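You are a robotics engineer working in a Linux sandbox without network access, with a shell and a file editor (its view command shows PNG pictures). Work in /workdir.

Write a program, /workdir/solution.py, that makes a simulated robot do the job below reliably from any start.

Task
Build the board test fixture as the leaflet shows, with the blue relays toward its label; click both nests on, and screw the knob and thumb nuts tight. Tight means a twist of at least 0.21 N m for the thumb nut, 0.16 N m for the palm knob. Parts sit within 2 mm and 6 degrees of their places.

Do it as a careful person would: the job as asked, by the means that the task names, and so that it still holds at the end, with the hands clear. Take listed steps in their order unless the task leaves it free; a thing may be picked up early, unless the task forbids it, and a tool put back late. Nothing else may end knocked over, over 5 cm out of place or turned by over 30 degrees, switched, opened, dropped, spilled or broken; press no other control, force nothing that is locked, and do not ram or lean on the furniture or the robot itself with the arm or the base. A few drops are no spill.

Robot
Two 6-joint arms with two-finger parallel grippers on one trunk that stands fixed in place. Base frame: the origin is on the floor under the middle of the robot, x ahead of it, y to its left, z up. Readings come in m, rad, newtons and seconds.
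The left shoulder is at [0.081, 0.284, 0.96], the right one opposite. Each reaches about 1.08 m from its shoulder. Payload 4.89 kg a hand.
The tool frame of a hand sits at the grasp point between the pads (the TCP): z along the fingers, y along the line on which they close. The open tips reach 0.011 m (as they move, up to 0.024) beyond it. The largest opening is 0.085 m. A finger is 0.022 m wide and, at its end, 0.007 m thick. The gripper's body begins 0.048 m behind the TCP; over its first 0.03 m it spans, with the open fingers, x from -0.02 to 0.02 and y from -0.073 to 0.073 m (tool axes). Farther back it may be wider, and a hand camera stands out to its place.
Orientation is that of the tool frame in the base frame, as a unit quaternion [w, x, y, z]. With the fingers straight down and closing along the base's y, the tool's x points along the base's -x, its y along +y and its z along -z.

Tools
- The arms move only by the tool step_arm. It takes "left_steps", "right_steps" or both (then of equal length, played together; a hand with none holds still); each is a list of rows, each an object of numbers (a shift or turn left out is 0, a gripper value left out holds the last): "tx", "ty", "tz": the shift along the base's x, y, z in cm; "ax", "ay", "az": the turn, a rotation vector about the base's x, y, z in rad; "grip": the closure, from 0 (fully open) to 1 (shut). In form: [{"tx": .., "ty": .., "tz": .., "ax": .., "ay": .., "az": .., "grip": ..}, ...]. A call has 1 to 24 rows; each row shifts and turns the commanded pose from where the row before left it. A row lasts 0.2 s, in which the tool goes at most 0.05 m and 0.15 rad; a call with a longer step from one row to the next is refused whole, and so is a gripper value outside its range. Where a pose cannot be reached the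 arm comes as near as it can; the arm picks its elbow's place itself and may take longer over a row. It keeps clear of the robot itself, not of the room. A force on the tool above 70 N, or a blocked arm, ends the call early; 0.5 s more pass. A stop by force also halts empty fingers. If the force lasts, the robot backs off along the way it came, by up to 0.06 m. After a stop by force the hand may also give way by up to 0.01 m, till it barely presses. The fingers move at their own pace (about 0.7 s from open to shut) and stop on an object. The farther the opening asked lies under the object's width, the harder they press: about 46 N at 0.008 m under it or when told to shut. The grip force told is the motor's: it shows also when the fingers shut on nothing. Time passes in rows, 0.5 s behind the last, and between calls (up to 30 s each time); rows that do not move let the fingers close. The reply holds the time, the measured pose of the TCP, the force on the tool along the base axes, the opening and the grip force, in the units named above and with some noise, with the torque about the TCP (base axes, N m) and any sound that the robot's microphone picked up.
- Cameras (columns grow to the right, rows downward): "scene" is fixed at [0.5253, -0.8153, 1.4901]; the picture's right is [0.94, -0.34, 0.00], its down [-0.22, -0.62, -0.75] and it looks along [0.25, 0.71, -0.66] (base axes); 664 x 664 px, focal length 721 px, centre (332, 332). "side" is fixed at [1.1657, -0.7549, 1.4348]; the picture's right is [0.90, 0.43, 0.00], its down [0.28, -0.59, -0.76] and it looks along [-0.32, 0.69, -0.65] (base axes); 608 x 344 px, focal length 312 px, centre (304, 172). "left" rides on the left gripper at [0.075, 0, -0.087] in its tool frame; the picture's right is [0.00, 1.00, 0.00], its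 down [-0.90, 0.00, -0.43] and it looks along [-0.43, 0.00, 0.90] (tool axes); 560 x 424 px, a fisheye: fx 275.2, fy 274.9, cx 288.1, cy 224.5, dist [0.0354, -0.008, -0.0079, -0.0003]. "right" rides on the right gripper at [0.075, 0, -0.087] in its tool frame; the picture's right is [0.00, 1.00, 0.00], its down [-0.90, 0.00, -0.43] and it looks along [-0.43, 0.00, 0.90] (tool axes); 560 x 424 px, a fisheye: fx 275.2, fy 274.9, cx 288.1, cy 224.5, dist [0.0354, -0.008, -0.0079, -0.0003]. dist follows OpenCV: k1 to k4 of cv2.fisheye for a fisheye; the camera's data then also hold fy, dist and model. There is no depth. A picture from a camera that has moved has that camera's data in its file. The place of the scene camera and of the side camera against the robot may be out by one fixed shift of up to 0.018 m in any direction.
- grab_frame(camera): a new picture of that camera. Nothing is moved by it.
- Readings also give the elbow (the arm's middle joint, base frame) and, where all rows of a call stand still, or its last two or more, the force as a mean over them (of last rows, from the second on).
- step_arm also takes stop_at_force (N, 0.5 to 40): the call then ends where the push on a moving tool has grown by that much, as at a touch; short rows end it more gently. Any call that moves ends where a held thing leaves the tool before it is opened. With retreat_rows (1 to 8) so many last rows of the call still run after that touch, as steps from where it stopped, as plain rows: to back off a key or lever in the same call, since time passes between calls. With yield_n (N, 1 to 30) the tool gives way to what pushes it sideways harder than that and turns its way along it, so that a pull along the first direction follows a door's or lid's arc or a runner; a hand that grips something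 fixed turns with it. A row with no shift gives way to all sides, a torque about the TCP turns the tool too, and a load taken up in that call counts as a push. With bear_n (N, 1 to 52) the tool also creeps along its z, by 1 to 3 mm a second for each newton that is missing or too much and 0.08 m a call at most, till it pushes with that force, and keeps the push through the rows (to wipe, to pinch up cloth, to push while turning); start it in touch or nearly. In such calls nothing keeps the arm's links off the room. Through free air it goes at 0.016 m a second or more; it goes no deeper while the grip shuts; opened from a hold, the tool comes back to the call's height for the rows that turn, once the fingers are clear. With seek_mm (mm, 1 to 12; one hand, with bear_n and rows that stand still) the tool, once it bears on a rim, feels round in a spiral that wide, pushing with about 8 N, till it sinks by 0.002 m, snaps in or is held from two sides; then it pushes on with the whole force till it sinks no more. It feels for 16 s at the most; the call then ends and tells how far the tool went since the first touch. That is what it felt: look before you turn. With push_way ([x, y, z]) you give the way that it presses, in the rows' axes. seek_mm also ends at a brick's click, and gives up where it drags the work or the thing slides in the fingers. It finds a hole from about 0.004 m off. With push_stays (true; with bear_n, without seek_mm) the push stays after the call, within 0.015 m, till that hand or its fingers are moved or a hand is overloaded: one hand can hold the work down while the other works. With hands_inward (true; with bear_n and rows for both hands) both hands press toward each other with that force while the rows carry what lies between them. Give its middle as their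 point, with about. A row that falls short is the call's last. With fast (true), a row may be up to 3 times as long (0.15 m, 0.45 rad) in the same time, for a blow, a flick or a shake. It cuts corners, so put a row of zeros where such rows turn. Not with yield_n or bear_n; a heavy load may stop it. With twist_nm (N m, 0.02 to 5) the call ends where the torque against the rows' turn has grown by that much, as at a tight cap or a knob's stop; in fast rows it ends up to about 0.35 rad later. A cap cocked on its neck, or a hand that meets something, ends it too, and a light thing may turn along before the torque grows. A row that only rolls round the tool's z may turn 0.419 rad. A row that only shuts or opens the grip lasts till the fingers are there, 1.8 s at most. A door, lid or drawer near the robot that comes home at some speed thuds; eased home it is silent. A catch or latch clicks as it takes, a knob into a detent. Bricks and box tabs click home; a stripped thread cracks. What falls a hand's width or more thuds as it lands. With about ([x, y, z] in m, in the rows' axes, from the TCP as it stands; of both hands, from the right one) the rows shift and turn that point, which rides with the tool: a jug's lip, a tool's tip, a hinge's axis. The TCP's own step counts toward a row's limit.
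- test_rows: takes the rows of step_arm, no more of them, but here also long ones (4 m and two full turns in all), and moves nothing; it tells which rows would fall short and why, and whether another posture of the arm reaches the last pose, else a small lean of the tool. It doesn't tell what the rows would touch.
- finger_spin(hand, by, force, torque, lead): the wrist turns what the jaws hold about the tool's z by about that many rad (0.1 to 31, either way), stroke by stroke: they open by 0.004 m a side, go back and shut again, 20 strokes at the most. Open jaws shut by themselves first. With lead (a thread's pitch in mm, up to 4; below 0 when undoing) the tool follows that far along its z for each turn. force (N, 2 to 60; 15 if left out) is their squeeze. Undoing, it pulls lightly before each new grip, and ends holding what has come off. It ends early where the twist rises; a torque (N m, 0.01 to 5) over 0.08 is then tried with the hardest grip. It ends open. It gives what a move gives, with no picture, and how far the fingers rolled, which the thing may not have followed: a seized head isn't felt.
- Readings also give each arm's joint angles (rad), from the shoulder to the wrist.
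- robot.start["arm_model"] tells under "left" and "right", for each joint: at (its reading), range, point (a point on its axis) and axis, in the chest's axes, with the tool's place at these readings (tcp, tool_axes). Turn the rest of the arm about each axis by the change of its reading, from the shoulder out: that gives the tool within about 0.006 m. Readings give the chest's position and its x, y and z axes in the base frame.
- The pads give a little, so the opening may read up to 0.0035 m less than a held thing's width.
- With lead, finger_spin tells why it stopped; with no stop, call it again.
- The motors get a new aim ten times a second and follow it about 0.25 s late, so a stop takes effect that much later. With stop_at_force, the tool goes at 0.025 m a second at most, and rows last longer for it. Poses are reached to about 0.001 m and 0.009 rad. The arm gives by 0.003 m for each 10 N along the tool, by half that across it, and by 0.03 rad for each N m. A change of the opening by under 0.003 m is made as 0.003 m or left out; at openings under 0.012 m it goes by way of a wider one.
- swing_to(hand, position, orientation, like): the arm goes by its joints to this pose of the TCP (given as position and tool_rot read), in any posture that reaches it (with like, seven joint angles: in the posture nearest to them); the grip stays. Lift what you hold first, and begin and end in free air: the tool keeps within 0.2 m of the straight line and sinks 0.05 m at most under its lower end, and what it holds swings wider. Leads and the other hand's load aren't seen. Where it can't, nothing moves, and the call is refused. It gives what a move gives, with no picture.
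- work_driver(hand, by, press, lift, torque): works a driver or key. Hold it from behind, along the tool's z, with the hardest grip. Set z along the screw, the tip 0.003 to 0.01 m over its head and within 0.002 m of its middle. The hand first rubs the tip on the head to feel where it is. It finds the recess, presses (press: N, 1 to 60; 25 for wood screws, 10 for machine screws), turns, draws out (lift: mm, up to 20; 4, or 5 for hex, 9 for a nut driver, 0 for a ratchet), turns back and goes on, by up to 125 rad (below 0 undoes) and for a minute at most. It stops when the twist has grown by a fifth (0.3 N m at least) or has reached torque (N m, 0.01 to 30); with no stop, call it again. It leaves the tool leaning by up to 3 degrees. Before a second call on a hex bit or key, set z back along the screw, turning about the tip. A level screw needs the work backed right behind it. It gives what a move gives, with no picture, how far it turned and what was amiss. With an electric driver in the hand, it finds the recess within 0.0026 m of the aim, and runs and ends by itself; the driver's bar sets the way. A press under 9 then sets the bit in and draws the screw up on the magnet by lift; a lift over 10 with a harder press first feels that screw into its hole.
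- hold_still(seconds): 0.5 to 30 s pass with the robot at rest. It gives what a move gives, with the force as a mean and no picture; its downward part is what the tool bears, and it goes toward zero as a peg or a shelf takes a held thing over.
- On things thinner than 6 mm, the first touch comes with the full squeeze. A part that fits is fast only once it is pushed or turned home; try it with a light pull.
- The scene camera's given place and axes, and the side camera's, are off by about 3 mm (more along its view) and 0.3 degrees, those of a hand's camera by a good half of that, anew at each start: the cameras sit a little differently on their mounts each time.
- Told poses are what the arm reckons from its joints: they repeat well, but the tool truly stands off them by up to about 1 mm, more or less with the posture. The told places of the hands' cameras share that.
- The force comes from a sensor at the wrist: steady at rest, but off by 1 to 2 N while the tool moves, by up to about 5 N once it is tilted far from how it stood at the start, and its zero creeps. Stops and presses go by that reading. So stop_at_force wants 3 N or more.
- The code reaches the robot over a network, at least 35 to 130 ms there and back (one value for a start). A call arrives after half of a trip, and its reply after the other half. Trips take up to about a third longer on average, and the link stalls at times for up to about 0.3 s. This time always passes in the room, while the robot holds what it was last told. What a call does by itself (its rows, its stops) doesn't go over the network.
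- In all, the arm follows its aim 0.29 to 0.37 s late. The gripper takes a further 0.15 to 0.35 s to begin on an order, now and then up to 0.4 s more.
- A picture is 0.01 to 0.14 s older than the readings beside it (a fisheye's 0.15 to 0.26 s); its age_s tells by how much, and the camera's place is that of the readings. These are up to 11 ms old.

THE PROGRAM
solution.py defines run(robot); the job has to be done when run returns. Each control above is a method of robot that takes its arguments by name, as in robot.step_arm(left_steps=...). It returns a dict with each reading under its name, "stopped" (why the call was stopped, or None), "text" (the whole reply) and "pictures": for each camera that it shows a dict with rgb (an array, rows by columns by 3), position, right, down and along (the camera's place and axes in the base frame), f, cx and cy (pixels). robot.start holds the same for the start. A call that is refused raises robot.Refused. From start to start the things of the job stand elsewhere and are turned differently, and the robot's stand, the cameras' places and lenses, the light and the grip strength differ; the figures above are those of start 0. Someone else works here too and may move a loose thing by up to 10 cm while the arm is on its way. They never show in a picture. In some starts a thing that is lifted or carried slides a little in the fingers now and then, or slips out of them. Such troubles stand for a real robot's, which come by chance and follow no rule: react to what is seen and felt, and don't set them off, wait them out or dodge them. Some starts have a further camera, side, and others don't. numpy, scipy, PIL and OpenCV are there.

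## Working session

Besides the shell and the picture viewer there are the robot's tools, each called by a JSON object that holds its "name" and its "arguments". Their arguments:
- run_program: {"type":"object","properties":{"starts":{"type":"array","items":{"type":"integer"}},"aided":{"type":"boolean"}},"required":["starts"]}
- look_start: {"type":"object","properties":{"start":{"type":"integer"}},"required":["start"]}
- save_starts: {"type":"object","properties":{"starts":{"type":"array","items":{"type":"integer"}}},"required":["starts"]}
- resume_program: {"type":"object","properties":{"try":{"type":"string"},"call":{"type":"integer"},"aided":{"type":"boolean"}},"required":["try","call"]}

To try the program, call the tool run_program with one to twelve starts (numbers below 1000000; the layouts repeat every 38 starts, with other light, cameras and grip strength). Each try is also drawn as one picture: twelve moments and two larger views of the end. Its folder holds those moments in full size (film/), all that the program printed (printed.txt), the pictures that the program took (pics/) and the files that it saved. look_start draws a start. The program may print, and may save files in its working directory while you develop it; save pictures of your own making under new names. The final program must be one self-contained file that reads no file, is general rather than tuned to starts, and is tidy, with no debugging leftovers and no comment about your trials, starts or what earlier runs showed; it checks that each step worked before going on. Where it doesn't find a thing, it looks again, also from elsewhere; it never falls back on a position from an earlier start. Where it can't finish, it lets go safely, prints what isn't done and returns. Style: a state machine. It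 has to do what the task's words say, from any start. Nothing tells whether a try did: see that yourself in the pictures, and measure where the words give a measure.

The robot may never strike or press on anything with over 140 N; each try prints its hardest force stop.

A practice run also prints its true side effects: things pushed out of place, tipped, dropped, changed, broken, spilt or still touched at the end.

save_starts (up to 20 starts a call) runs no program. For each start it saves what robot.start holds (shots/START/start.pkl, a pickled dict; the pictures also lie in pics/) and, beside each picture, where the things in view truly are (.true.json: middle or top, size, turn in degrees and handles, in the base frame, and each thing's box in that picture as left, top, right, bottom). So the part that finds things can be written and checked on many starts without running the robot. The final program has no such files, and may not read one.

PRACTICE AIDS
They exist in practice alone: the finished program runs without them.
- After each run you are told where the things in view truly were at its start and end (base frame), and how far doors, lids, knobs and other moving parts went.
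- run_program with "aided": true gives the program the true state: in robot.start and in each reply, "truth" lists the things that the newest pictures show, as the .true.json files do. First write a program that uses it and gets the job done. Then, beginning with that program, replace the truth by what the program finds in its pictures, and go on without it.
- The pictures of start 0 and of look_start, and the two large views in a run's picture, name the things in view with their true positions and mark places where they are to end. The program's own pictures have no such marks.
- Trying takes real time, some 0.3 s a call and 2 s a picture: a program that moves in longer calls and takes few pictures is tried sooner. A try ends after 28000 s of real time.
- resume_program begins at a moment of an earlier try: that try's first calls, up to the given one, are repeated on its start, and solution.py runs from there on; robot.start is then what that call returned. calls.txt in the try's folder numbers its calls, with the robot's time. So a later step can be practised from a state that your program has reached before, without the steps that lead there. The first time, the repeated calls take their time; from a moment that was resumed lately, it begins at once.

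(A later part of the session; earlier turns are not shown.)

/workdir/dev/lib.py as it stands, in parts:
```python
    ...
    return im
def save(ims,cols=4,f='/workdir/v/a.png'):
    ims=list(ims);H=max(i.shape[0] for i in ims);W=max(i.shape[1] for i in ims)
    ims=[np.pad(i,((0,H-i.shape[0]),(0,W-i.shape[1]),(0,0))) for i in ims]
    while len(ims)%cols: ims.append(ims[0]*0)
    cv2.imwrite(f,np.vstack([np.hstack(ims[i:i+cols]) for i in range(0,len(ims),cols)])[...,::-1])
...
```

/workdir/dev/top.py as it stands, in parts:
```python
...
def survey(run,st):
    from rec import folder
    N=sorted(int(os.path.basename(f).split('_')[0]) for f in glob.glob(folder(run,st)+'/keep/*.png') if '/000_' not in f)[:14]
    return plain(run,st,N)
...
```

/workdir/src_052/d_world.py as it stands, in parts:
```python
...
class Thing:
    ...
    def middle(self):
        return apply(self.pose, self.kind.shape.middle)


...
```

View /workdir/v/b.png

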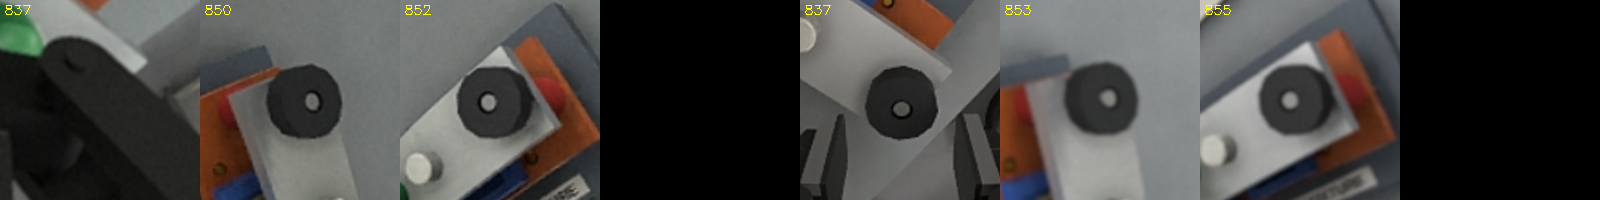

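{"name": "run_program", "arguments": {"starts": [318,319,320,322,323,324,325,326,327,328,329,330]}}

```text
start 318: the program ran to its end; ended at 1594 s after 803 calls; force stops 0; side effects: none; picture: runs/053_start318/film.png
truly, at the start (base frame, m): fixture base middle [0.634, -0.099, 0.791], turned -172.0 degrees; relay board middle [0.453, -0.131, 0.748], turned -144.0 degrees; brass pillar middle [0.52, 0.323, 0.76], turned -71.0 degrees; brass pillar middle [0.559, 0.345, 0.76], turned 166.0 degrees; brass pillar middle [0.361, 0.332, 0.76], turned -102.0 degrees; brass pillar middle [0.45, 0.005, 0.749], turned -151.0 degrees; probe plate middle [0.685, -0.273, 0.764], turned -74.0 degrees; press plate middle [0.599, -0.298, 0.769], turned -74.0 degrees; probe block middle [0.714, 0.151, 0.749], turned 12.0 degrees; spring sleeve middle [0.611, 0.064, 0.755], turned -123.0 degrees; presser pin middle [0.662, 0.016, 0.756], turned -122.0 degrees; probe block middle [0.495, 0.28, 0.749], turned -89.0 degrees; spring sleeve middle [0.771, 0.224, 0.755], turned -65.0 degrees; presser pin middle [0.547, 0.002, 0.756], turned -83.0 degrees; board nest middle [0.464, -0.045, 0.745], turned -173.0 degrees; thumb nut middle [0.694, -0.553, 0.747], turned 84.0 degrees
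truly, at the end (base frame, m): fixture base middle [0.634, -0.1, 0.791], turned -172.0 degrees; relay board middle [0.635, -0.1, 0.768], turned -172.0 degrees; brass pillar middle [0.683, -0.074, 0.77], turned -97.0 degrees; brass pillar middle [0.688, -0.111, 0.77], turned -171.0 degrees; brass pillar middle [0.586, -0.126, 0.77], turned -159.0 degrees; brass pillar middle [0.58, -0.088, 0.77], turned -51.0 degrees; probe plate middle [0.635, -0.099, 0.787], turned 8.0 degrees; press plate middle [0.634, -0.099, 0.83], turned 8.0 degrees; probe block middle [0.66, -0.096, 0.79], turned 8.0 degrees; spring sleeve middle [0.561, -0.11, 0.806], turned -134.0 degrees; presser pin middle [0.608, -0.103, 0.823], turned -138.0 degrees; probe block middle [0.609, -0.103, 0.79], turned 8.0 degrees; spring sleeve middle [0.707, -0.089, 0.806], turned -82.0 degrees; presser pin middle [0.66, -0.096, 0.823], turned -94.0 degrees; board nest middle [0.66, -0.096, 0.797], turned -172.0 degrees; thumb nut middle [0.708, -0.09, 0.836], turned 36.0 degrees
carry: the thumb nut slipped out
The fixture is built.

start 319: the program ran to its end; ended at 1536 s after 821 calls; force stops 0; side effects: none; picture: runs/053_start319/film.png
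truly, at the start (base frame, m): fixture base middle [0.737, 0.089, 0.791], turned -174.0 degrees; relay board middle [0.889, 0.003, 0.748], turned 118.0 degrees; brass pillar middle [1.003, 0.178, 0.76], turned -103.0 degrees; brass pillar middle [1.023, -0.013, 0.76], turned 101.0 degrees; brass pillar middle [0.795, 0.463, 0.76], turned -73.0 degrees; brass pillar middle [0.876, 0.433, 0.76], turned -59.0 degrees; probe plate middle [0.949, -0.239, 0.764], turned -82.0 degrees; press plate middle [0.86, -0.252, 0.769], turned -82.0 degrees; probe block middle [0.7, -0.02, 0.749], turned 153.0 degrees; spring sleeve middle [0.767, 0.221, 0.755], turned 39.0 degrees; presser pin middle [1.009, 0.335, 0.756], turned 79.0 degrees; probe block middle [0.81, -0.045, 0.749], turned 33.0 degrees; spring sleeve middle [0.676, 0.492, 0.755], turned -9.0 degrees; presser pin middle [0.979, 0.232, 0.756], turned -117.0 degrees; board nest middle [0.928, 0.123, 0.745], turned 79.0 degrees; thumb nut middle [0.786, -0.382, 0.747], turned -161.0 degrees
truly, at the end (base frame, m): fixture base middle [0.737, 0.089, 0.791], turned -174.0 degrees; relay board middle [0.737, 0.089, 0.768], turned -174.0 degrees; brass pillar middle [0.688, 0.064, 0.77], turned 97.0 degrees; brass pillar middle [0.787, 0.113, 0.77], turned 21.0 degrees; brass pillar middle [0.791, 0.076, 0.77], turned -23.0 degrees; probe plate middle [0.737, 0.089, 0.787], turned 6.0 degrees; press plate middle [0.737, 0.089, 0.83], turned 6.0 degrees; probe block middle [0.712, 0.086, 0.79], turned -174.0 degrees; spring sleeve middle [0.81, 0.097, 0.806], turned 35.0 degrees; presser pin middle [0.711, 0.086, 0.823], turned -46.0 degrees; probe block middle [0.763, 0.092, 0.79], turned 6.0 degrees; spring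 sleeve middle [0.664, 0.081, 0.806], turned 46.0 degrees; presser pin middle [0.763, 0.092, 0.823], turned 82.0 degrees; board nest middle [0.763, 0.092, 0.796], turned 6.0 degrees; thumb nut middle [0.663, 0.081, 0.836], turned -125.0 degrees; board nest middle [0.711, 0.086, 0.796], turned 6.0 degrees
carry: the presser pin slipped out
The fixture is built.

start 320: the program ran to its end; ended at 1441 s after 777 calls; force stops 0; side effects: none; picture: runs/053_start320/film.png
truly, at the start (base frame, m): fixture base middle [0.659, -0.088, 0.791], turned 93.0 degrees; relay board middle [0.564, -0.235, 0.748], turned -93.0 degrees; brass pillar middle [0.881, 0.107, 0.76], turned 110.0 degrees; brass pillar middle [0.593, 0.056, 0.76], turned -120.0 degrees; brass pillar middle [0.816, 0.221, 0.771], turned -147.0 degrees; brass pillar middle [0.58, 0.28, 0.76], turned 156.0 degrees; probe plate middle [0.873, -0.364, 0.764], turned -93.0 degrees; press plate middle [0.783, -0.358, 0.769], turned -93.0 degrees; probe block middle [0.787, 0.086, 0.749], turned -112.0 degrees; spring sleeve middle [0.746, -0.064, 0.755], turned -123.0 degrees; presser pin middle [0.629, 0.276, 0.756], turned -13.0 degrees; probe block middle [0.769, 0.0, 0.749], turned -141.0 degrees; spring sleeve middle [0.895, 0.045, 0.755], turned 2.0 degrees; presser pin middle [0.647, 0.083, 0.756], turned 81.0 degrees; board nest middle [0.684, 0.17, 0.745], turned 113.0 degrees; thumb nut middle [0.786, -0.523, 0.747], turned 57.0 degrees
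truly, at the end (base frame, m): fixture base middle [0.659, -0.088, 0.791], turned 93.0 degrees; relay board middle [0.659, -0.088, 0.768], turned 93.0 degrees; brass pillar middle [0.637, -0.037, 0.77], turned 166.0 degrees; brass pillar middle [0.643, -0.141, 0.77], turned -145.0 degrees; probe plate middle [0.659, -0.089, 0.787], turned 93.0 degrees; press plate middle [0.659, -0.088, 0.83], turned 93.0 degrees; probe block middle [0.657, -0.063, 0.79], turned -87.0 degrees; spring sleeve middle [0.662, -0.162, 0.806], turned -122.0 degrees; presser pin middle [0.66, -0.115, 0.823], turned 20.0 degrees; probe block middle [0.66, -0.115, 0.79], turned 93.0 degrees; spring sleeve middle [0.655, -0.014, 0.806], turned -2.0 degrees; presser pin middle [0.657, -0.062, 0.823], turned 65.0 degrees; board nest middle [0.66, -0.114, 0.797], turned 93.0 degrees; thumb nut middle [0.655, -0.014, 0.836], turned 18.0 degrees; board nest middle [0.658, -0.063, 0.797], turned 93.0 degrees; thumb nut middle [0.663, -0.162, 0.836], turned -17.0 degrees
The fixture is built.

start 322: the program ran to its end; ended at 1714 s after 914 calls; force stops 0; side effects: none; picture: runs/053_start322/film.png
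truly, at the start (base frame, m): fixture base middle [0.779, -0.069, 0.791], turned -166.0 degrees; relay board middle [0.69, -0.297, 0.76], turned -108.0 degrees; brass pillar middle [0.724, 0.371, 0.76], turned 37.0 degrees; brass pillar middle [0.597, 0.282, 0.76], turned -95.0 degrees; brass pillar middle [0.836, 0.1, 0.76], turned 72.0 degrees; brass pillar middle [0.656, 0.204, 0.76], turned 24.0 degrees; probe plate middle [0.873, -0.253, 0.764], turned -91.0 degrees; press plate middle [0.783, -0.252, 0.769], turned -91.0 degrees; probe block middle [0.827, 0.48, 0.749], turned 0.0 degrees; spring sleeve middle [0.656, 0.448, 0.755], turned 22.0 degrees; presser pin middle [0.639, 0.002, 0.756], turned 2.0 degrees; probe block middle [0.666, 0.072, 0.749], turned 87.0 degrees; spring sleeve middle [0.555, -0.102, 0.755], turned 24.0 degrees; presser pin middle [0.934, 0.384, 0.756], turned -49.0 degrees; board nest middle [0.937, 0.305, 0.745], turned 155.0 degrees; thumb nut middle [0.969, -0.316, 0.747], turned 34.0 degrees
truly, at the end (base frame, m): fixture base middle [0.779, -0.069, 0.791], turned -166.0 degrees; relay board middle [0.779, -0.07, 0.768], turned -166.0 degrees; brass pillar middle [0.834, -0.075, 0.77], turned -38.0 degrees; brass pillar middle [0.724, -0.063, 0.77], turned 126.0 degrees; brass pillar middle [0.733, -0.1, 0.77], turned 2.0 degrees; probe plate middle [0.779, -0.069, 0.787], turned -166.0 degrees; press plate middle [0.779, -0.07, 0.83], turned -166.0 degrees; probe block middle [0.754, -0.076, 0.79], turned 14.0 degrees; spring sleeve middle [0.707, -0.087, 0.806], turned -16.0 degrees; presser pin middle [0.804, -0.063, 0.823], turned -26.0 degrees; probe block middle [0.805, -0.063, 0.79], turned 14.0 degrees; spring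 sleeve middle [0.851, -0.051, 0.806], turned 25.0 degrees; presser pin middle [0.754, -0.076, 0.823], turned -98.0 degrees; board nest middle [0.754, -0.076, 0.796], turned -166.0 degrees; thumb nut middle [0.707, -0.087, 0.836], turned -52.0 degrees; board nest middle [0.804, -0.063, 0.796], turned 14.0 degrees
carry: the pillar slipped out
carry: the probe block slipped out
carry: the press plate slipped out
grasp: the thumb nut has moved
The fixture is built.

start 323: the program ran to its end; ended at 1536 s after 799 calls; force stops 0; side effects: none; picture: runs/053_start323/film.png
truly, at the start (base frame, m): fixture base middle [0.735, -0.046, 0.791], turned -116.0 degrees; relay board middle [0.488, -0.284, 0.748], turned -54.0 degrees; brass pillar middle [0.711, 0.298, 0.76], turned 154.0 degrees; brass pillar middle [0.849, 0.102, 0.76], turned -95.0 degrees; brass pillar middle [0.782, 0.187, 0.76], turned -140.0 degrees; brass pillar middle [0.601, 0.048, 0.76], turned -41.0 degrees; probe plate middle [0.782, -0.35, 0.764], turned -94.0 degrees; press plate middle [0.692, -0.344, 0.769], turned -94.0 degrees; probe block middle [0.503, 0.218, 0.749], turned 73.0 degrees; spring sleeve middle [0.576, 0.218, 0.755], turned -26.0 degrees; presser pin middle [0.58, -0.128, 0.756], turned 39.0 degrees; probe block middle [0.609, 0.334, 0.749], turned -53.0 degrees; spring sleeve middle [0.889, 0.21, 0.755], turned 68.0 degrees; presser pin middle [0.831, 0.208, 0.756], turned 130.0 degrees; board nest middle [0.513, 0.383, 0.745], turned 32.0 degrees; thumb nut middle [0.631, -0.513, 0.747], turned -10.0 degrees
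truly, at the end (base frame, m): fixture base middle [0.735, -0.046, 0.791], turned -116.0 degrees; relay board middle [0.735, -0.046, 0.768], turned -116.0 degrees; brass pillar middle [0.775, -0.007, 0.77], turned 86.0 degrees; brass pillar middle [0.695, -0.085, 0.77], turned -131.0 degrees; brass pillar middle [0.73, -0.101, 0.77], turned -100.0 degrees; brass pillar middle [0.741, 0.009, 0.77], turned -41.0 degrees; probe plate middle [0.735, -0.046, 0.787], turned -116.0 degrees; press plate middle [0.734, -0.046, 0.83], turned 64.0 degrees; probe block middle [0.724, -0.069, 0.79], turned -116.0 degrees; spring sleeve middle [0.702, -0.113, 0.806], turned -47.0 degrees; presser pin middle [0.723, -0.07, 0.823], turned 49.0 degrees; probe block middle [0.747, -0.023, 0.79], turned 64.0 degrees; spring sleeve middle [0.767, 0.021, 0.806], turned -24.0 degrees; presser pin middle [0.746, -0.023, 0.823], turned 161.0 degrees; board nest middle [0.747, -0.022, 0.796], turned 64.0 degrees; thumb nut middle [0.703, -0.113, 0.836], turned -14.0 degrees
The fixture is built.

start 324: the program ran to its end; ended at 1392 s after 764 calls; force stops 0; side effects: none; picture: runs/053_start324/film.png
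truly, at the start (base frame, m): fixture base middle [0.617, -0.394, 0.791], turned 61.0 degrees; relay board middle [0.419, -0.457, 0.76], turned 10.0 degrees; brass pillar middle [0.862, -0.054, 0.76], turned 13.0 degrees; brass pillar middle [0.833, -0.42, 0.76], turned -34.0 degrees; brass pillar middle [0.682, -0.133, 0.76], turned 112.0 degrees; brass pillar middle [0.61, -0.562, 0.76], turned -60.0 degrees; probe plate middle [0.553, -0.696, 0.764], turned -130.0 degrees; press plate middle [0.485, -0.638, 0.769], turned -130.0 degrees; probe block middle [0.883, -0.004, 0.749], turned -60.0 degrees; spring sleeve middle [0.719, -0.285, 0.755], turned 156.0 degrees; presser pin middle [0.991, -0.272, 0.756], turned 23.0 degrees; probe block middle [1.013, -0.404, 0.749], turned -40.0 degrees; spring sleeve middle [0.81, -0.07, 0.755], turned 114.0 degrees; presser pin middle [0.893, -0.418, 0.756], turned 109.0 degrees; board nest middle [0.759, -0.122, 0.745], turned 46.0 degrees; thumb nut middle [0.407, -0.473, 0.749], turned -102.0 degrees
truly, at the end (base frame, m): fixture base middle [0.617, -0.394, 0.791], turned 61.0 degrees; relay board middle [0.618, -0.394, 0.768], turned 61.0 degrees; brass pillar middle [0.609, -0.448, 0.77], turned 16.0 degrees; brass pillar middle [0.659, -0.358, 0.77], turned -74.0 degrees; brass pillar middle [0.576, -0.43, 0.77], turned 45.0 degrees; brass pillar middle [0.626, -0.339, 0.77], turned -43.0 degrees; probe plate middle [0.617, -0.394, 0.787], turned 61.0 degrees; press plate middle [0.617, -0.394, 0.83], turned 61.0 degrees; probe block middle [0.605, -0.417, 0.79], turned -119.0 degrees; spring sleeve middle [0.581, -0.458, 0.806], turned 149.0 degrees; presser pin middle [0.605, -0.416, 0.823], turned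 -136.0 degrees; probe block middle [0.63, -0.371, 0.79], turned -119.0 degrees; spring sleeve middle [0.653, -0.329, 0.806], turned 112.0 degrees; presser pin middle [0.63, -0.371, 0.823], turned 141.0 degrees; board nest middle [0.605, -0.417, 0.796], turned 61.0 degrees; thumb nut middle [0.653, -0.329, 0.836], turned -172.0 degrees
The fixture is built.

start 325: the program ran to its end; ended at 1570 s after 834 calls; force stops 0; side effects: none; picture: runs/053_start325/film.png
truly, at the start (base frame, m): fixture base middle [0.665, -0.259, 0.791], turned -64.0 degrees; relay board middle [0.502, -0.745, 0.748], turned -94.0 degrees; brass pillar middle [0.844, -0.337, 0.771], turned 55.0 degrees; brass pillar middle [0.732, -0.449, 0.76], turned 141.0 degrees; brass pillar middle [0.829, -0.042, 0.76], turned 68.0 degrees; brass pillar middle [1.024, -0.321, 0.76], turned -128.0 degrees; probe plate middle [0.589, -0.597, 0.764], turned -142.0 degrees; press plate middle [0.534, -0.526, 0.769], turned -142.0 degrees; probe block middle [0.783, -0.156, 0.749], turned 75.0 degrees; spring sleeve middle [1.033, -0.233, 0.755], turned -31.0 degrees; presser pin middle [0.949, 0.002, 0.756], turned 173.0 degrees; probe block middle [0.809, -0.426, 0.749], turned -164.0 degrees; spring sleeve middle [0.795, -0.098, 0.755], turned 167.0 degrees; presser pin middle [0.972, -0.367, 0.756], turned 162.0 degrees; board nest middle [0.858, -0.344, 0.745], turned 135.0 degrees; thumb nut middle [0.376, -0.583, 0.747], turned -166.0 degrees
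truly, at the end (base frame, m): fixture base middle [0.665, -0.259, 0.791], turned -65.0 degrees; relay board middle [0.666, -0.26, 0.768], turned -65.0 degrees; brass pillar middle [0.67, -0.315, 0.77], turned 135.0 degrees; brass pillar middle [0.626, -0.221, 0.77], turned 132.0 degrees; probe plate middle [0.666, -0.26, 0.787], turned 115.0 degrees; press plate middle [0.665, -0.259, 0.83], turned 115.0 degrees; probe block middle [0.655, -0.236, 0.79], turned -66.0 degrees; spring sleeve middle [0.633, -0.193, 0.806], turned 122.0 degrees; presser pin middle [0.654, -0.236, 0.823], turned 164.0 degrees; probe block middle [0.677, -0.283, 0.79], turned 115.0 degrees; spring sleeve middle [0.697, -0.327, 0.806], turned 153.0 degrees; presser pin middle [0.676, -0.283, 0.823], turned 143.0 degrees; board nest middle [0.677, -0.283, 0.797], turned 115.0 degrees; thumb nut middle [0.697, -0.326, 0.836], turned -96.0 degrees; board nest middle [0.654, -0.236, 0.797], turned -67.0 degrees; thumb nut middle [0.634, -0.193, 0.836], turned 1.0 degrees
grasp: the nest slipped out
The fixture is built.

start 326: the program ran to its end; ended at 1447 s after 773 calls; force stops 0; side effects: none; picture: runs/053_start326/film.png
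truly, at the start (base frame, m): fixture base middle [0.806, -0.06, 0.791], turned 140.0 degrees; relay board middle [0.528, -0.359, 0.748], turned 68.0 degrees; brass pillar middle [0.559, 0.385, 0.76], turned -17.0 degrees; brass pillar middle [0.756, 0.281, 0.76], turned -49.0 degrees; brass pillar middle [0.68, 0.358, 0.76], turned -24.0 degrees; brass pillar middle [0.794, 0.106, 0.76], turned 6.0 degrees; probe plate middle [0.803, -0.319, 0.764], turned -90.0 degrees; press plate middle [0.713, -0.32, 0.769], turned -90.0 degrees; probe block middle [0.819, 0.149, 0.749], turned 0.0 degrees; spring sleeve middle [0.558, 0.006, 0.755], turned 87.0 degrees; presser pin middle [0.784, 0.37, 0.756], turned 81.0 degrees; probe block middle [0.54, 0.215, 0.749], turned -85.0 degrees; spring sleeve middle [0.55, -0.04, 0.755], turned -155.0 degrees; presser pin middle [0.562, 0.08, 0.756], turned 128.0 degrees; board nest middle [0.626, -0.028, 0.745], turned -79.0 degrees; thumb nut middle [0.909, -0.443, 0.747], turned -165.0 degrees
truly, at the end (base frame, m): fixture base middle [0.806, -0.061, 0.791], turned 140.0 degrees; relay board middle [0.805, -0.061, 0.768], turned 140.0 degrees; brass pillar middle [0.858, -0.08, 0.77], turned 150.0 degrees; brass pillar middle [0.754, -0.042, 0.77], turned -130.0 degrees; brass pillar middle [0.834, -0.108, 0.77], turned -53.0 degrees; brass pillar middle [0.778, -0.013, 0.77], turned 18.0 degrees; probe plate middle [0.806, -0.06, 0.787], turned -40.0 degrees; press plate middle [0.806, -0.06, 0.83], turned -40.0 degrees; probe block middle [0.826, -0.077, 0.79], turned -40.0 degrees; spring sleeve middle [0.749, -0.013, 0.806], turned 81.0 degrees; presser pin middle [0.826, -0.077, 0.823], turned -1.0 degrees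; probe block middle [0.786, -0.044, 0.79], turned -40.0 degrees; spring sleeve middle [0.863, -0.108, 0.806], turned -171.0 degrees; presser pin middle [0.786, -0.044, 0.823], turned 117.0 degrees; board nest middle [0.826, -0.077, 0.796], turned 140.0 degrees; thumb nut middle [0.863, -0.108, 0.836], turned 76.0 degrees
The fixture is built.

start 327: the program ran to its end; ended at 1479 s after 799 calls; force stops 0; side effects: none; picture: runs/053_start327/film.png
truly, at the start (base frame, m): fixture base middle [0.599, -0.299, 0.791], turned -97.0 degrees; relay board middle [0.383, -0.702, 0.748], turned -111.0 degrees; brass pillar middle [0.808, -0.078, 0.76], turned 134.0 degrees; brass pillar middle [0.875, -0.031, 0.771], turned 73.0 degrees; brass pillar middle [0.649, -0.146, 0.76], turned 143.0 degrees; brass pillar middle [0.807, -0.278, 0.76], turned -100.0 degrees; probe plate middle [0.625, -0.638, 0.764], turned -126.0 degrees; press plate middle [0.552, -0.585, 0.769], turned -126.0 degrees; probe block middle [0.983, 0.037, 0.749], turned 142.0 degrees; spring sleeve middle [0.88, -0.503, 0.755], turned -89.0 degrees; presser pin middle [0.84, -0.181, 0.756], turned 84.0 degrees; probe block middle [0.941, -0.08, 0.749], turned -144.0 degrees; spring sleeve middle [0.85, -0.111, 0.755], turned 80.0 degrees; presser pin middle [0.991, -0.015, 0.756], turned 118.0 degrees; board nest middle [0.869, -0.046, 0.745], turned -135.0 degrees; thumb nut middle [0.431, -0.434, 0.747], turned -36.0 degrees
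truly, at the end (base frame, m): fixture base middle [0.599, -0.299, 0.791], turned -97.0 degrees; relay board middle [0.599, -0.299, 0.768], turned -98.0 degrees; brass pillar middle [0.587, -0.245, 0.77], turned 158.0 degrees; brass pillar middle [0.611, -0.353, 0.77], turned -159.0 degrees; brass pillar middle [0.625, -0.25, 0.77], turned 130.0 degrees; brass pillar middle [0.573, -0.348, 0.77], turned -148.0 degrees; probe plate middle [0.599, -0.299, 0.787], turned -97.0 degrees; press plate middle [0.599, -0.299, 0.83], turned -97.0 degrees; probe block middle [0.596, -0.325, 0.79], turned 83.0 degrees; spring sleeve middle [0.609, -0.226, 0.806], turned -59.0 degrees; presser pin middle [0.596, -0.324, 0.823], turned 14.0 degrees; probe block middle [0.603, -0.274, 0.79], turned -98.0 degrees; spring sleeve middle [0.589, -0.373, 0.806], turned 64.0 degrees; presser pin middle [0.603, -0.273, 0.823], turned -70.0 degrees; board nest middle [0.596, -0.325, 0.796], turned -97.0 degrees; thumb nut middle [0.608, -0.226, 0.836], turned -38.0 degrees
grasp: the nest has moved
The fixture is built.

start 328: the program ran to its end; ended at 1469 s after 807 calls; force stops 0; side effects: none; picture: runs/053_start328/film.png
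truly, at the start (base frame, m): fixture base middle [0.69, 0.081, 0.791], turned 9.0 degrees; relay board middle [0.618, -0.187, 0.748], turned -82.0 degrees; brass pillar middle [0.819, 0.21, 0.76], turned -24.0 degrees; brass pillar middle [0.951, 0.238, 0.76], turned 127.0 degrees; brass pillar middle [1.001, 0.15, 0.76], turned -115.0 degrees; brass pillar middle [0.745, 0.355, 0.746], turned 79.0 degrees; probe plate middle [0.896, -0.2, 0.764], turned -93.0 degrees; press plate middle [0.806, -0.195, 0.769], turned -93.0 degrees; probe block middle [0.793, 0.477, 0.749], turned -60.0 degrees; spring sleeve middle [0.893, 0.161, 0.755], turned 43.0 degrees; presser pin middle [0.95, 0.39, 0.756], turned 109.0 degrees; probe block middle [0.687, 0.483, 0.749], turned 63.0 degrees; spring sleeve middle [0.896, 0.066, 0.755], turned -104.0 degrees; presser pin middle [0.819, 0.163, 0.756], turned 151.0 degrees; board nest middle [0.709, 0.248, 0.745], turned -34.0 degrees; thumb nut middle [0.931, -0.352, 0.747], turned 67.0 degrees
truly, at the end (base frame, m): fixture base middle [0.69, 0.081, 0.791], turned 9.0 degrees; relay board middle [0.691, 0.081, 0.768], turned 9.0 degrees; brass pillar middle [0.642, 0.054, 0.77], turned -21.0 degrees; brass pillar middle [0.745, 0.07, 0.77], turned 114.0 degrees; brass pillar middle [0.636, 0.092, 0.77], turned 113.0 degrees; brass pillar middle [0.739, 0.108, 0.77], turned 174.0 degrees; probe plate middle [0.69, 0.081, 0.787], turned -171.0 degrees; press plate middle [0.69, 0.081, 0.83], turned -171.0 degrees; probe block middle [0.716, 0.085, 0.79], turned 9.0 degrees; spring sleeve middle [0.617, 0.069, 0.806], turned 43.0 degrees; presser pin middle [0.665, 0.077, 0.823], turned 83.0 degrees; probe block middle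 [0.665, 0.077, 0.79], turned 9.0 degrees; spring sleeve middle [0.764, 0.093, 0.806], turned -120.0 degrees; presser pin middle [0.716, 0.084, 0.823], turned 140.0 degrees; board nest middle [0.716, 0.085, 0.796], turned 9.0 degrees; thumb nut middle [0.763, 0.092, 0.836], turned 84.0 degrees
grasp: the pillar slipped out
The fixture is built.

start 329: the program ran to its end; ended at 1663 s after 848 calls; force stops 0; side effects: none; picture: runs/053_start329/film.png
truly, at the start (base frame, m): fixture base middle [0.875, -0.05, 0.791], turned -90.0 degrees; relay board middle [0.943, -0.563, 0.748], turned 57.0 degrees; brass pillar middle [0.771, 0.436, 0.76], turned -79.0 degrees; brass pillar middle [0.953, 0.067, 0.76], turned 118.0 degrees; brass pillar middle [0.729, -0.049, 0.76], turned 124.0 degrees; brass pillar middle [0.762, -0.07, 0.76], turned -91.0 degrees; probe plate middle [0.982, -0.335, 0.764], turned -89.0 degrees; press plate middle [0.892, -0.337, 0.769], turned -89.0 degrees; probe block middle [0.691, 0.315, 0.749], turned 45.0 degrees; spring sleeve middle [0.669, -0.197, 0.755], turned 29.0 degrees; presser pin middle [0.782, 0.244, 0.756], turned -51.0 degrees; probe block middle [0.965, -0.128, 0.749], turned 105.0 degrees; spring sleeve middle [0.904, 0.079, 0.755], turned 99.0 degrees; presser pin middle [0.988, 0.012, 0.756], turned 5.0 degrees; board nest middle [0.733, 0.017, 0.745], turned 0.0 degrees; thumb nut middle [0.924, -0.523, 0.747], turned -68.0 degrees
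truly, at the end (base frame, m): fixture base middle [0.875, -0.05, 0.791], turned -90.0 degrees; relay board middle [0.876, -0.05, 0.768], turned -90.0 degrees; brass pillar middle [0.857, 0.002, 0.77], turned -135.0 degrees; brass pillar middle [0.856, -0.102, 0.77], turned 123.0 degrees; brass pillar middle [0.894, -0.102, 0.77], turned -76.0 degrees; probe plate middle [0.876, -0.05, 0.787], turned -90.0 degrees; press plate middle [0.876, -0.05, 0.83], turned -90.0 degrees; probe block middle [0.876, -0.024, 0.79], turned 90.0 degrees; spring sleeve middle [0.875, -0.124, 0.806], turned 30.0 degrees; presser pin middle [0.876, -0.024, 0.823], turned 70.0 degrees; probe block middle [0.876, -0.076, 0.79], turned 90.0 degrees; spring sleeve middle [0.876, 0.024, 0.806], turned 61.0 degrees; presser pin middle [0.876, -0.076, 0.823], turned -21.0 degrees; board nest middle [0.876, -0.024, 0.797], turned -90.0 degrees; thumb nut middle [0.875, -0.124, 0.836], turned -121.0 degrees; board nest middle [0.876, -0.076, 0.797], turned 90.0 degrees
The fixture is built.

start 330: the program ran to its end; ended at 1549 s after 810 calls; force stops 0; side effects: none; picture: runs/053_start330/film.png
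truly, at the start (base frame, m): fixture base middle [0.713, -0.096, 0.791], turned 147.0 degrees; relay board middle [0.488, -0.026, 0.748], turned 140.0 degrees; brass pillar middle [0.578, 0.071, 0.76], turned 21.0 degrees; brass pillar middle [0.818, 0.089, 0.76], turned 175.0 degrees; brass pillar middle [0.75, 0.343, 0.76], turned -53.0 degrees; brass pillar middle [0.698, 0.362, 0.76], turned -35.0 degrees; probe plate middle [0.767, -0.306, 0.764], turned -95.0 degrees; press plate middle [0.677, -0.298, 0.769], turned -95.0 degrees; probe block middle [0.49, 0.139, 0.749], turned 109.0 degrees; spring sleeve middle [0.565, 0.239, 0.755], turned -162.0 degrees; presser pin middle [0.584, 0.438, 0.756], turned 141.0 degrees; probe block middle [0.628, 0.08, 0.749], turned 109.0 degrees; spring sleeve middle [0.511, 0.264, 0.755], turned 35.0 degrees; presser pin middle [0.844, 0.202, 0.756], turned 20.0 degrees; board nest middle [0.547, -0.08, 0.745], turned -90.0 degrees; thumb nut middle [0.572, -0.482, 0.747], turned 85.0 degrees
truly, at the end (base frame, m): fixture base middle [0.713, -0.096, 0.791], turned 147.0 degrees; relay board middle [0.712, -0.097, 0.768], turned 147.0 degrees; brass pillar middle [0.746, -0.141, 0.77], turned -2.0 degrees; brass pillar middle [0.659, -0.084, 0.77], turned -124.0 degrees; probe plate middle [0.713, -0.096, 0.787], turned 147.0 degrees; press plate middle [0.712, -0.096, 0.83], turned 147.0 degrees; probe block middle [0.735, -0.111, 0.79], turned 147.0 degrees; spring sleeve middle [0.65, -0.056, 0.806], turned 166.0 degrees; presser pin middle [0.69, -0.082, 0.823], turned -175.0 degrees; probe block middle [0.691, -0.083, 0.79], turned 147.0 degrees; spring sleeve middle [0.775, -0.136, 0.806], turned -8.0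 degrees; presser pin middle [0.734, -0.11, 0.823], turned -17.0 degrees; board nest middle [0.735, -0.11, 0.796], turned -32.0 degrees; thumb nut middle [0.651, -0.056, 0.836], turned -13.0 degrees; board nest middle [0.691, -0.082, 0.796], turned -33.0 degrees; thumb nut middle [0.775, -0.136, 0.836], turned 21.0 degrees
grasp: the relay board has moved
The fixture is built.
```

```bash
cd /workdir && for d in runs/053_*; do mv $d/pics $d/keep; done; cat > dev/ends.py <<'E'
"""ends.py RUN: of the last three hand pictures of each start, the one with the knob nearest the middle."""
import sys,glob,cv2,numpy as np
ims=[]
for d in sorted(glob.glob(f'/workdir/runs/{sys.argv[1]}_*')):
    O=[]
    for f in sorted(glob.glob(d+'/keep/*.png'),key=lambda p:int(p.split('/')[-1].split('_')[0]))[-3:-1]:
        im=cv2.imread(f);h=cv2.cvtColor(cv2.blur(im,(5,5)),cv2.COLOR_BGR2HSV)
        m=((h[...,0]>45)&(h[...,0]<90)&(h[...,1]>80)).astype(np.float32)
        _,s,_,(x,y)=cv2.minMaxLoc(cv2.blur(m,(41,41)));O.append((s,x,y,im))
    _,x,y,im=max(O,key=lambda o:o[0])
    c=cv2.resize(cv2.getRectSubPix(im,(260,260),(x,y)),(280,280));cv2.putText(c,d[-3:],(4,16),0,.55,(0,0,255),2);ims.append(c)
ims+=[ims[0]*0]*(-len(ims)%4)
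cv2.imwrite('/workdir/v/a.png',np.vstack([np.hstack(ims[k:k+4]) for k in range(0,len(ims),4)]))
E
python3 dev/ends.py 053
```

```text
(no output)
```

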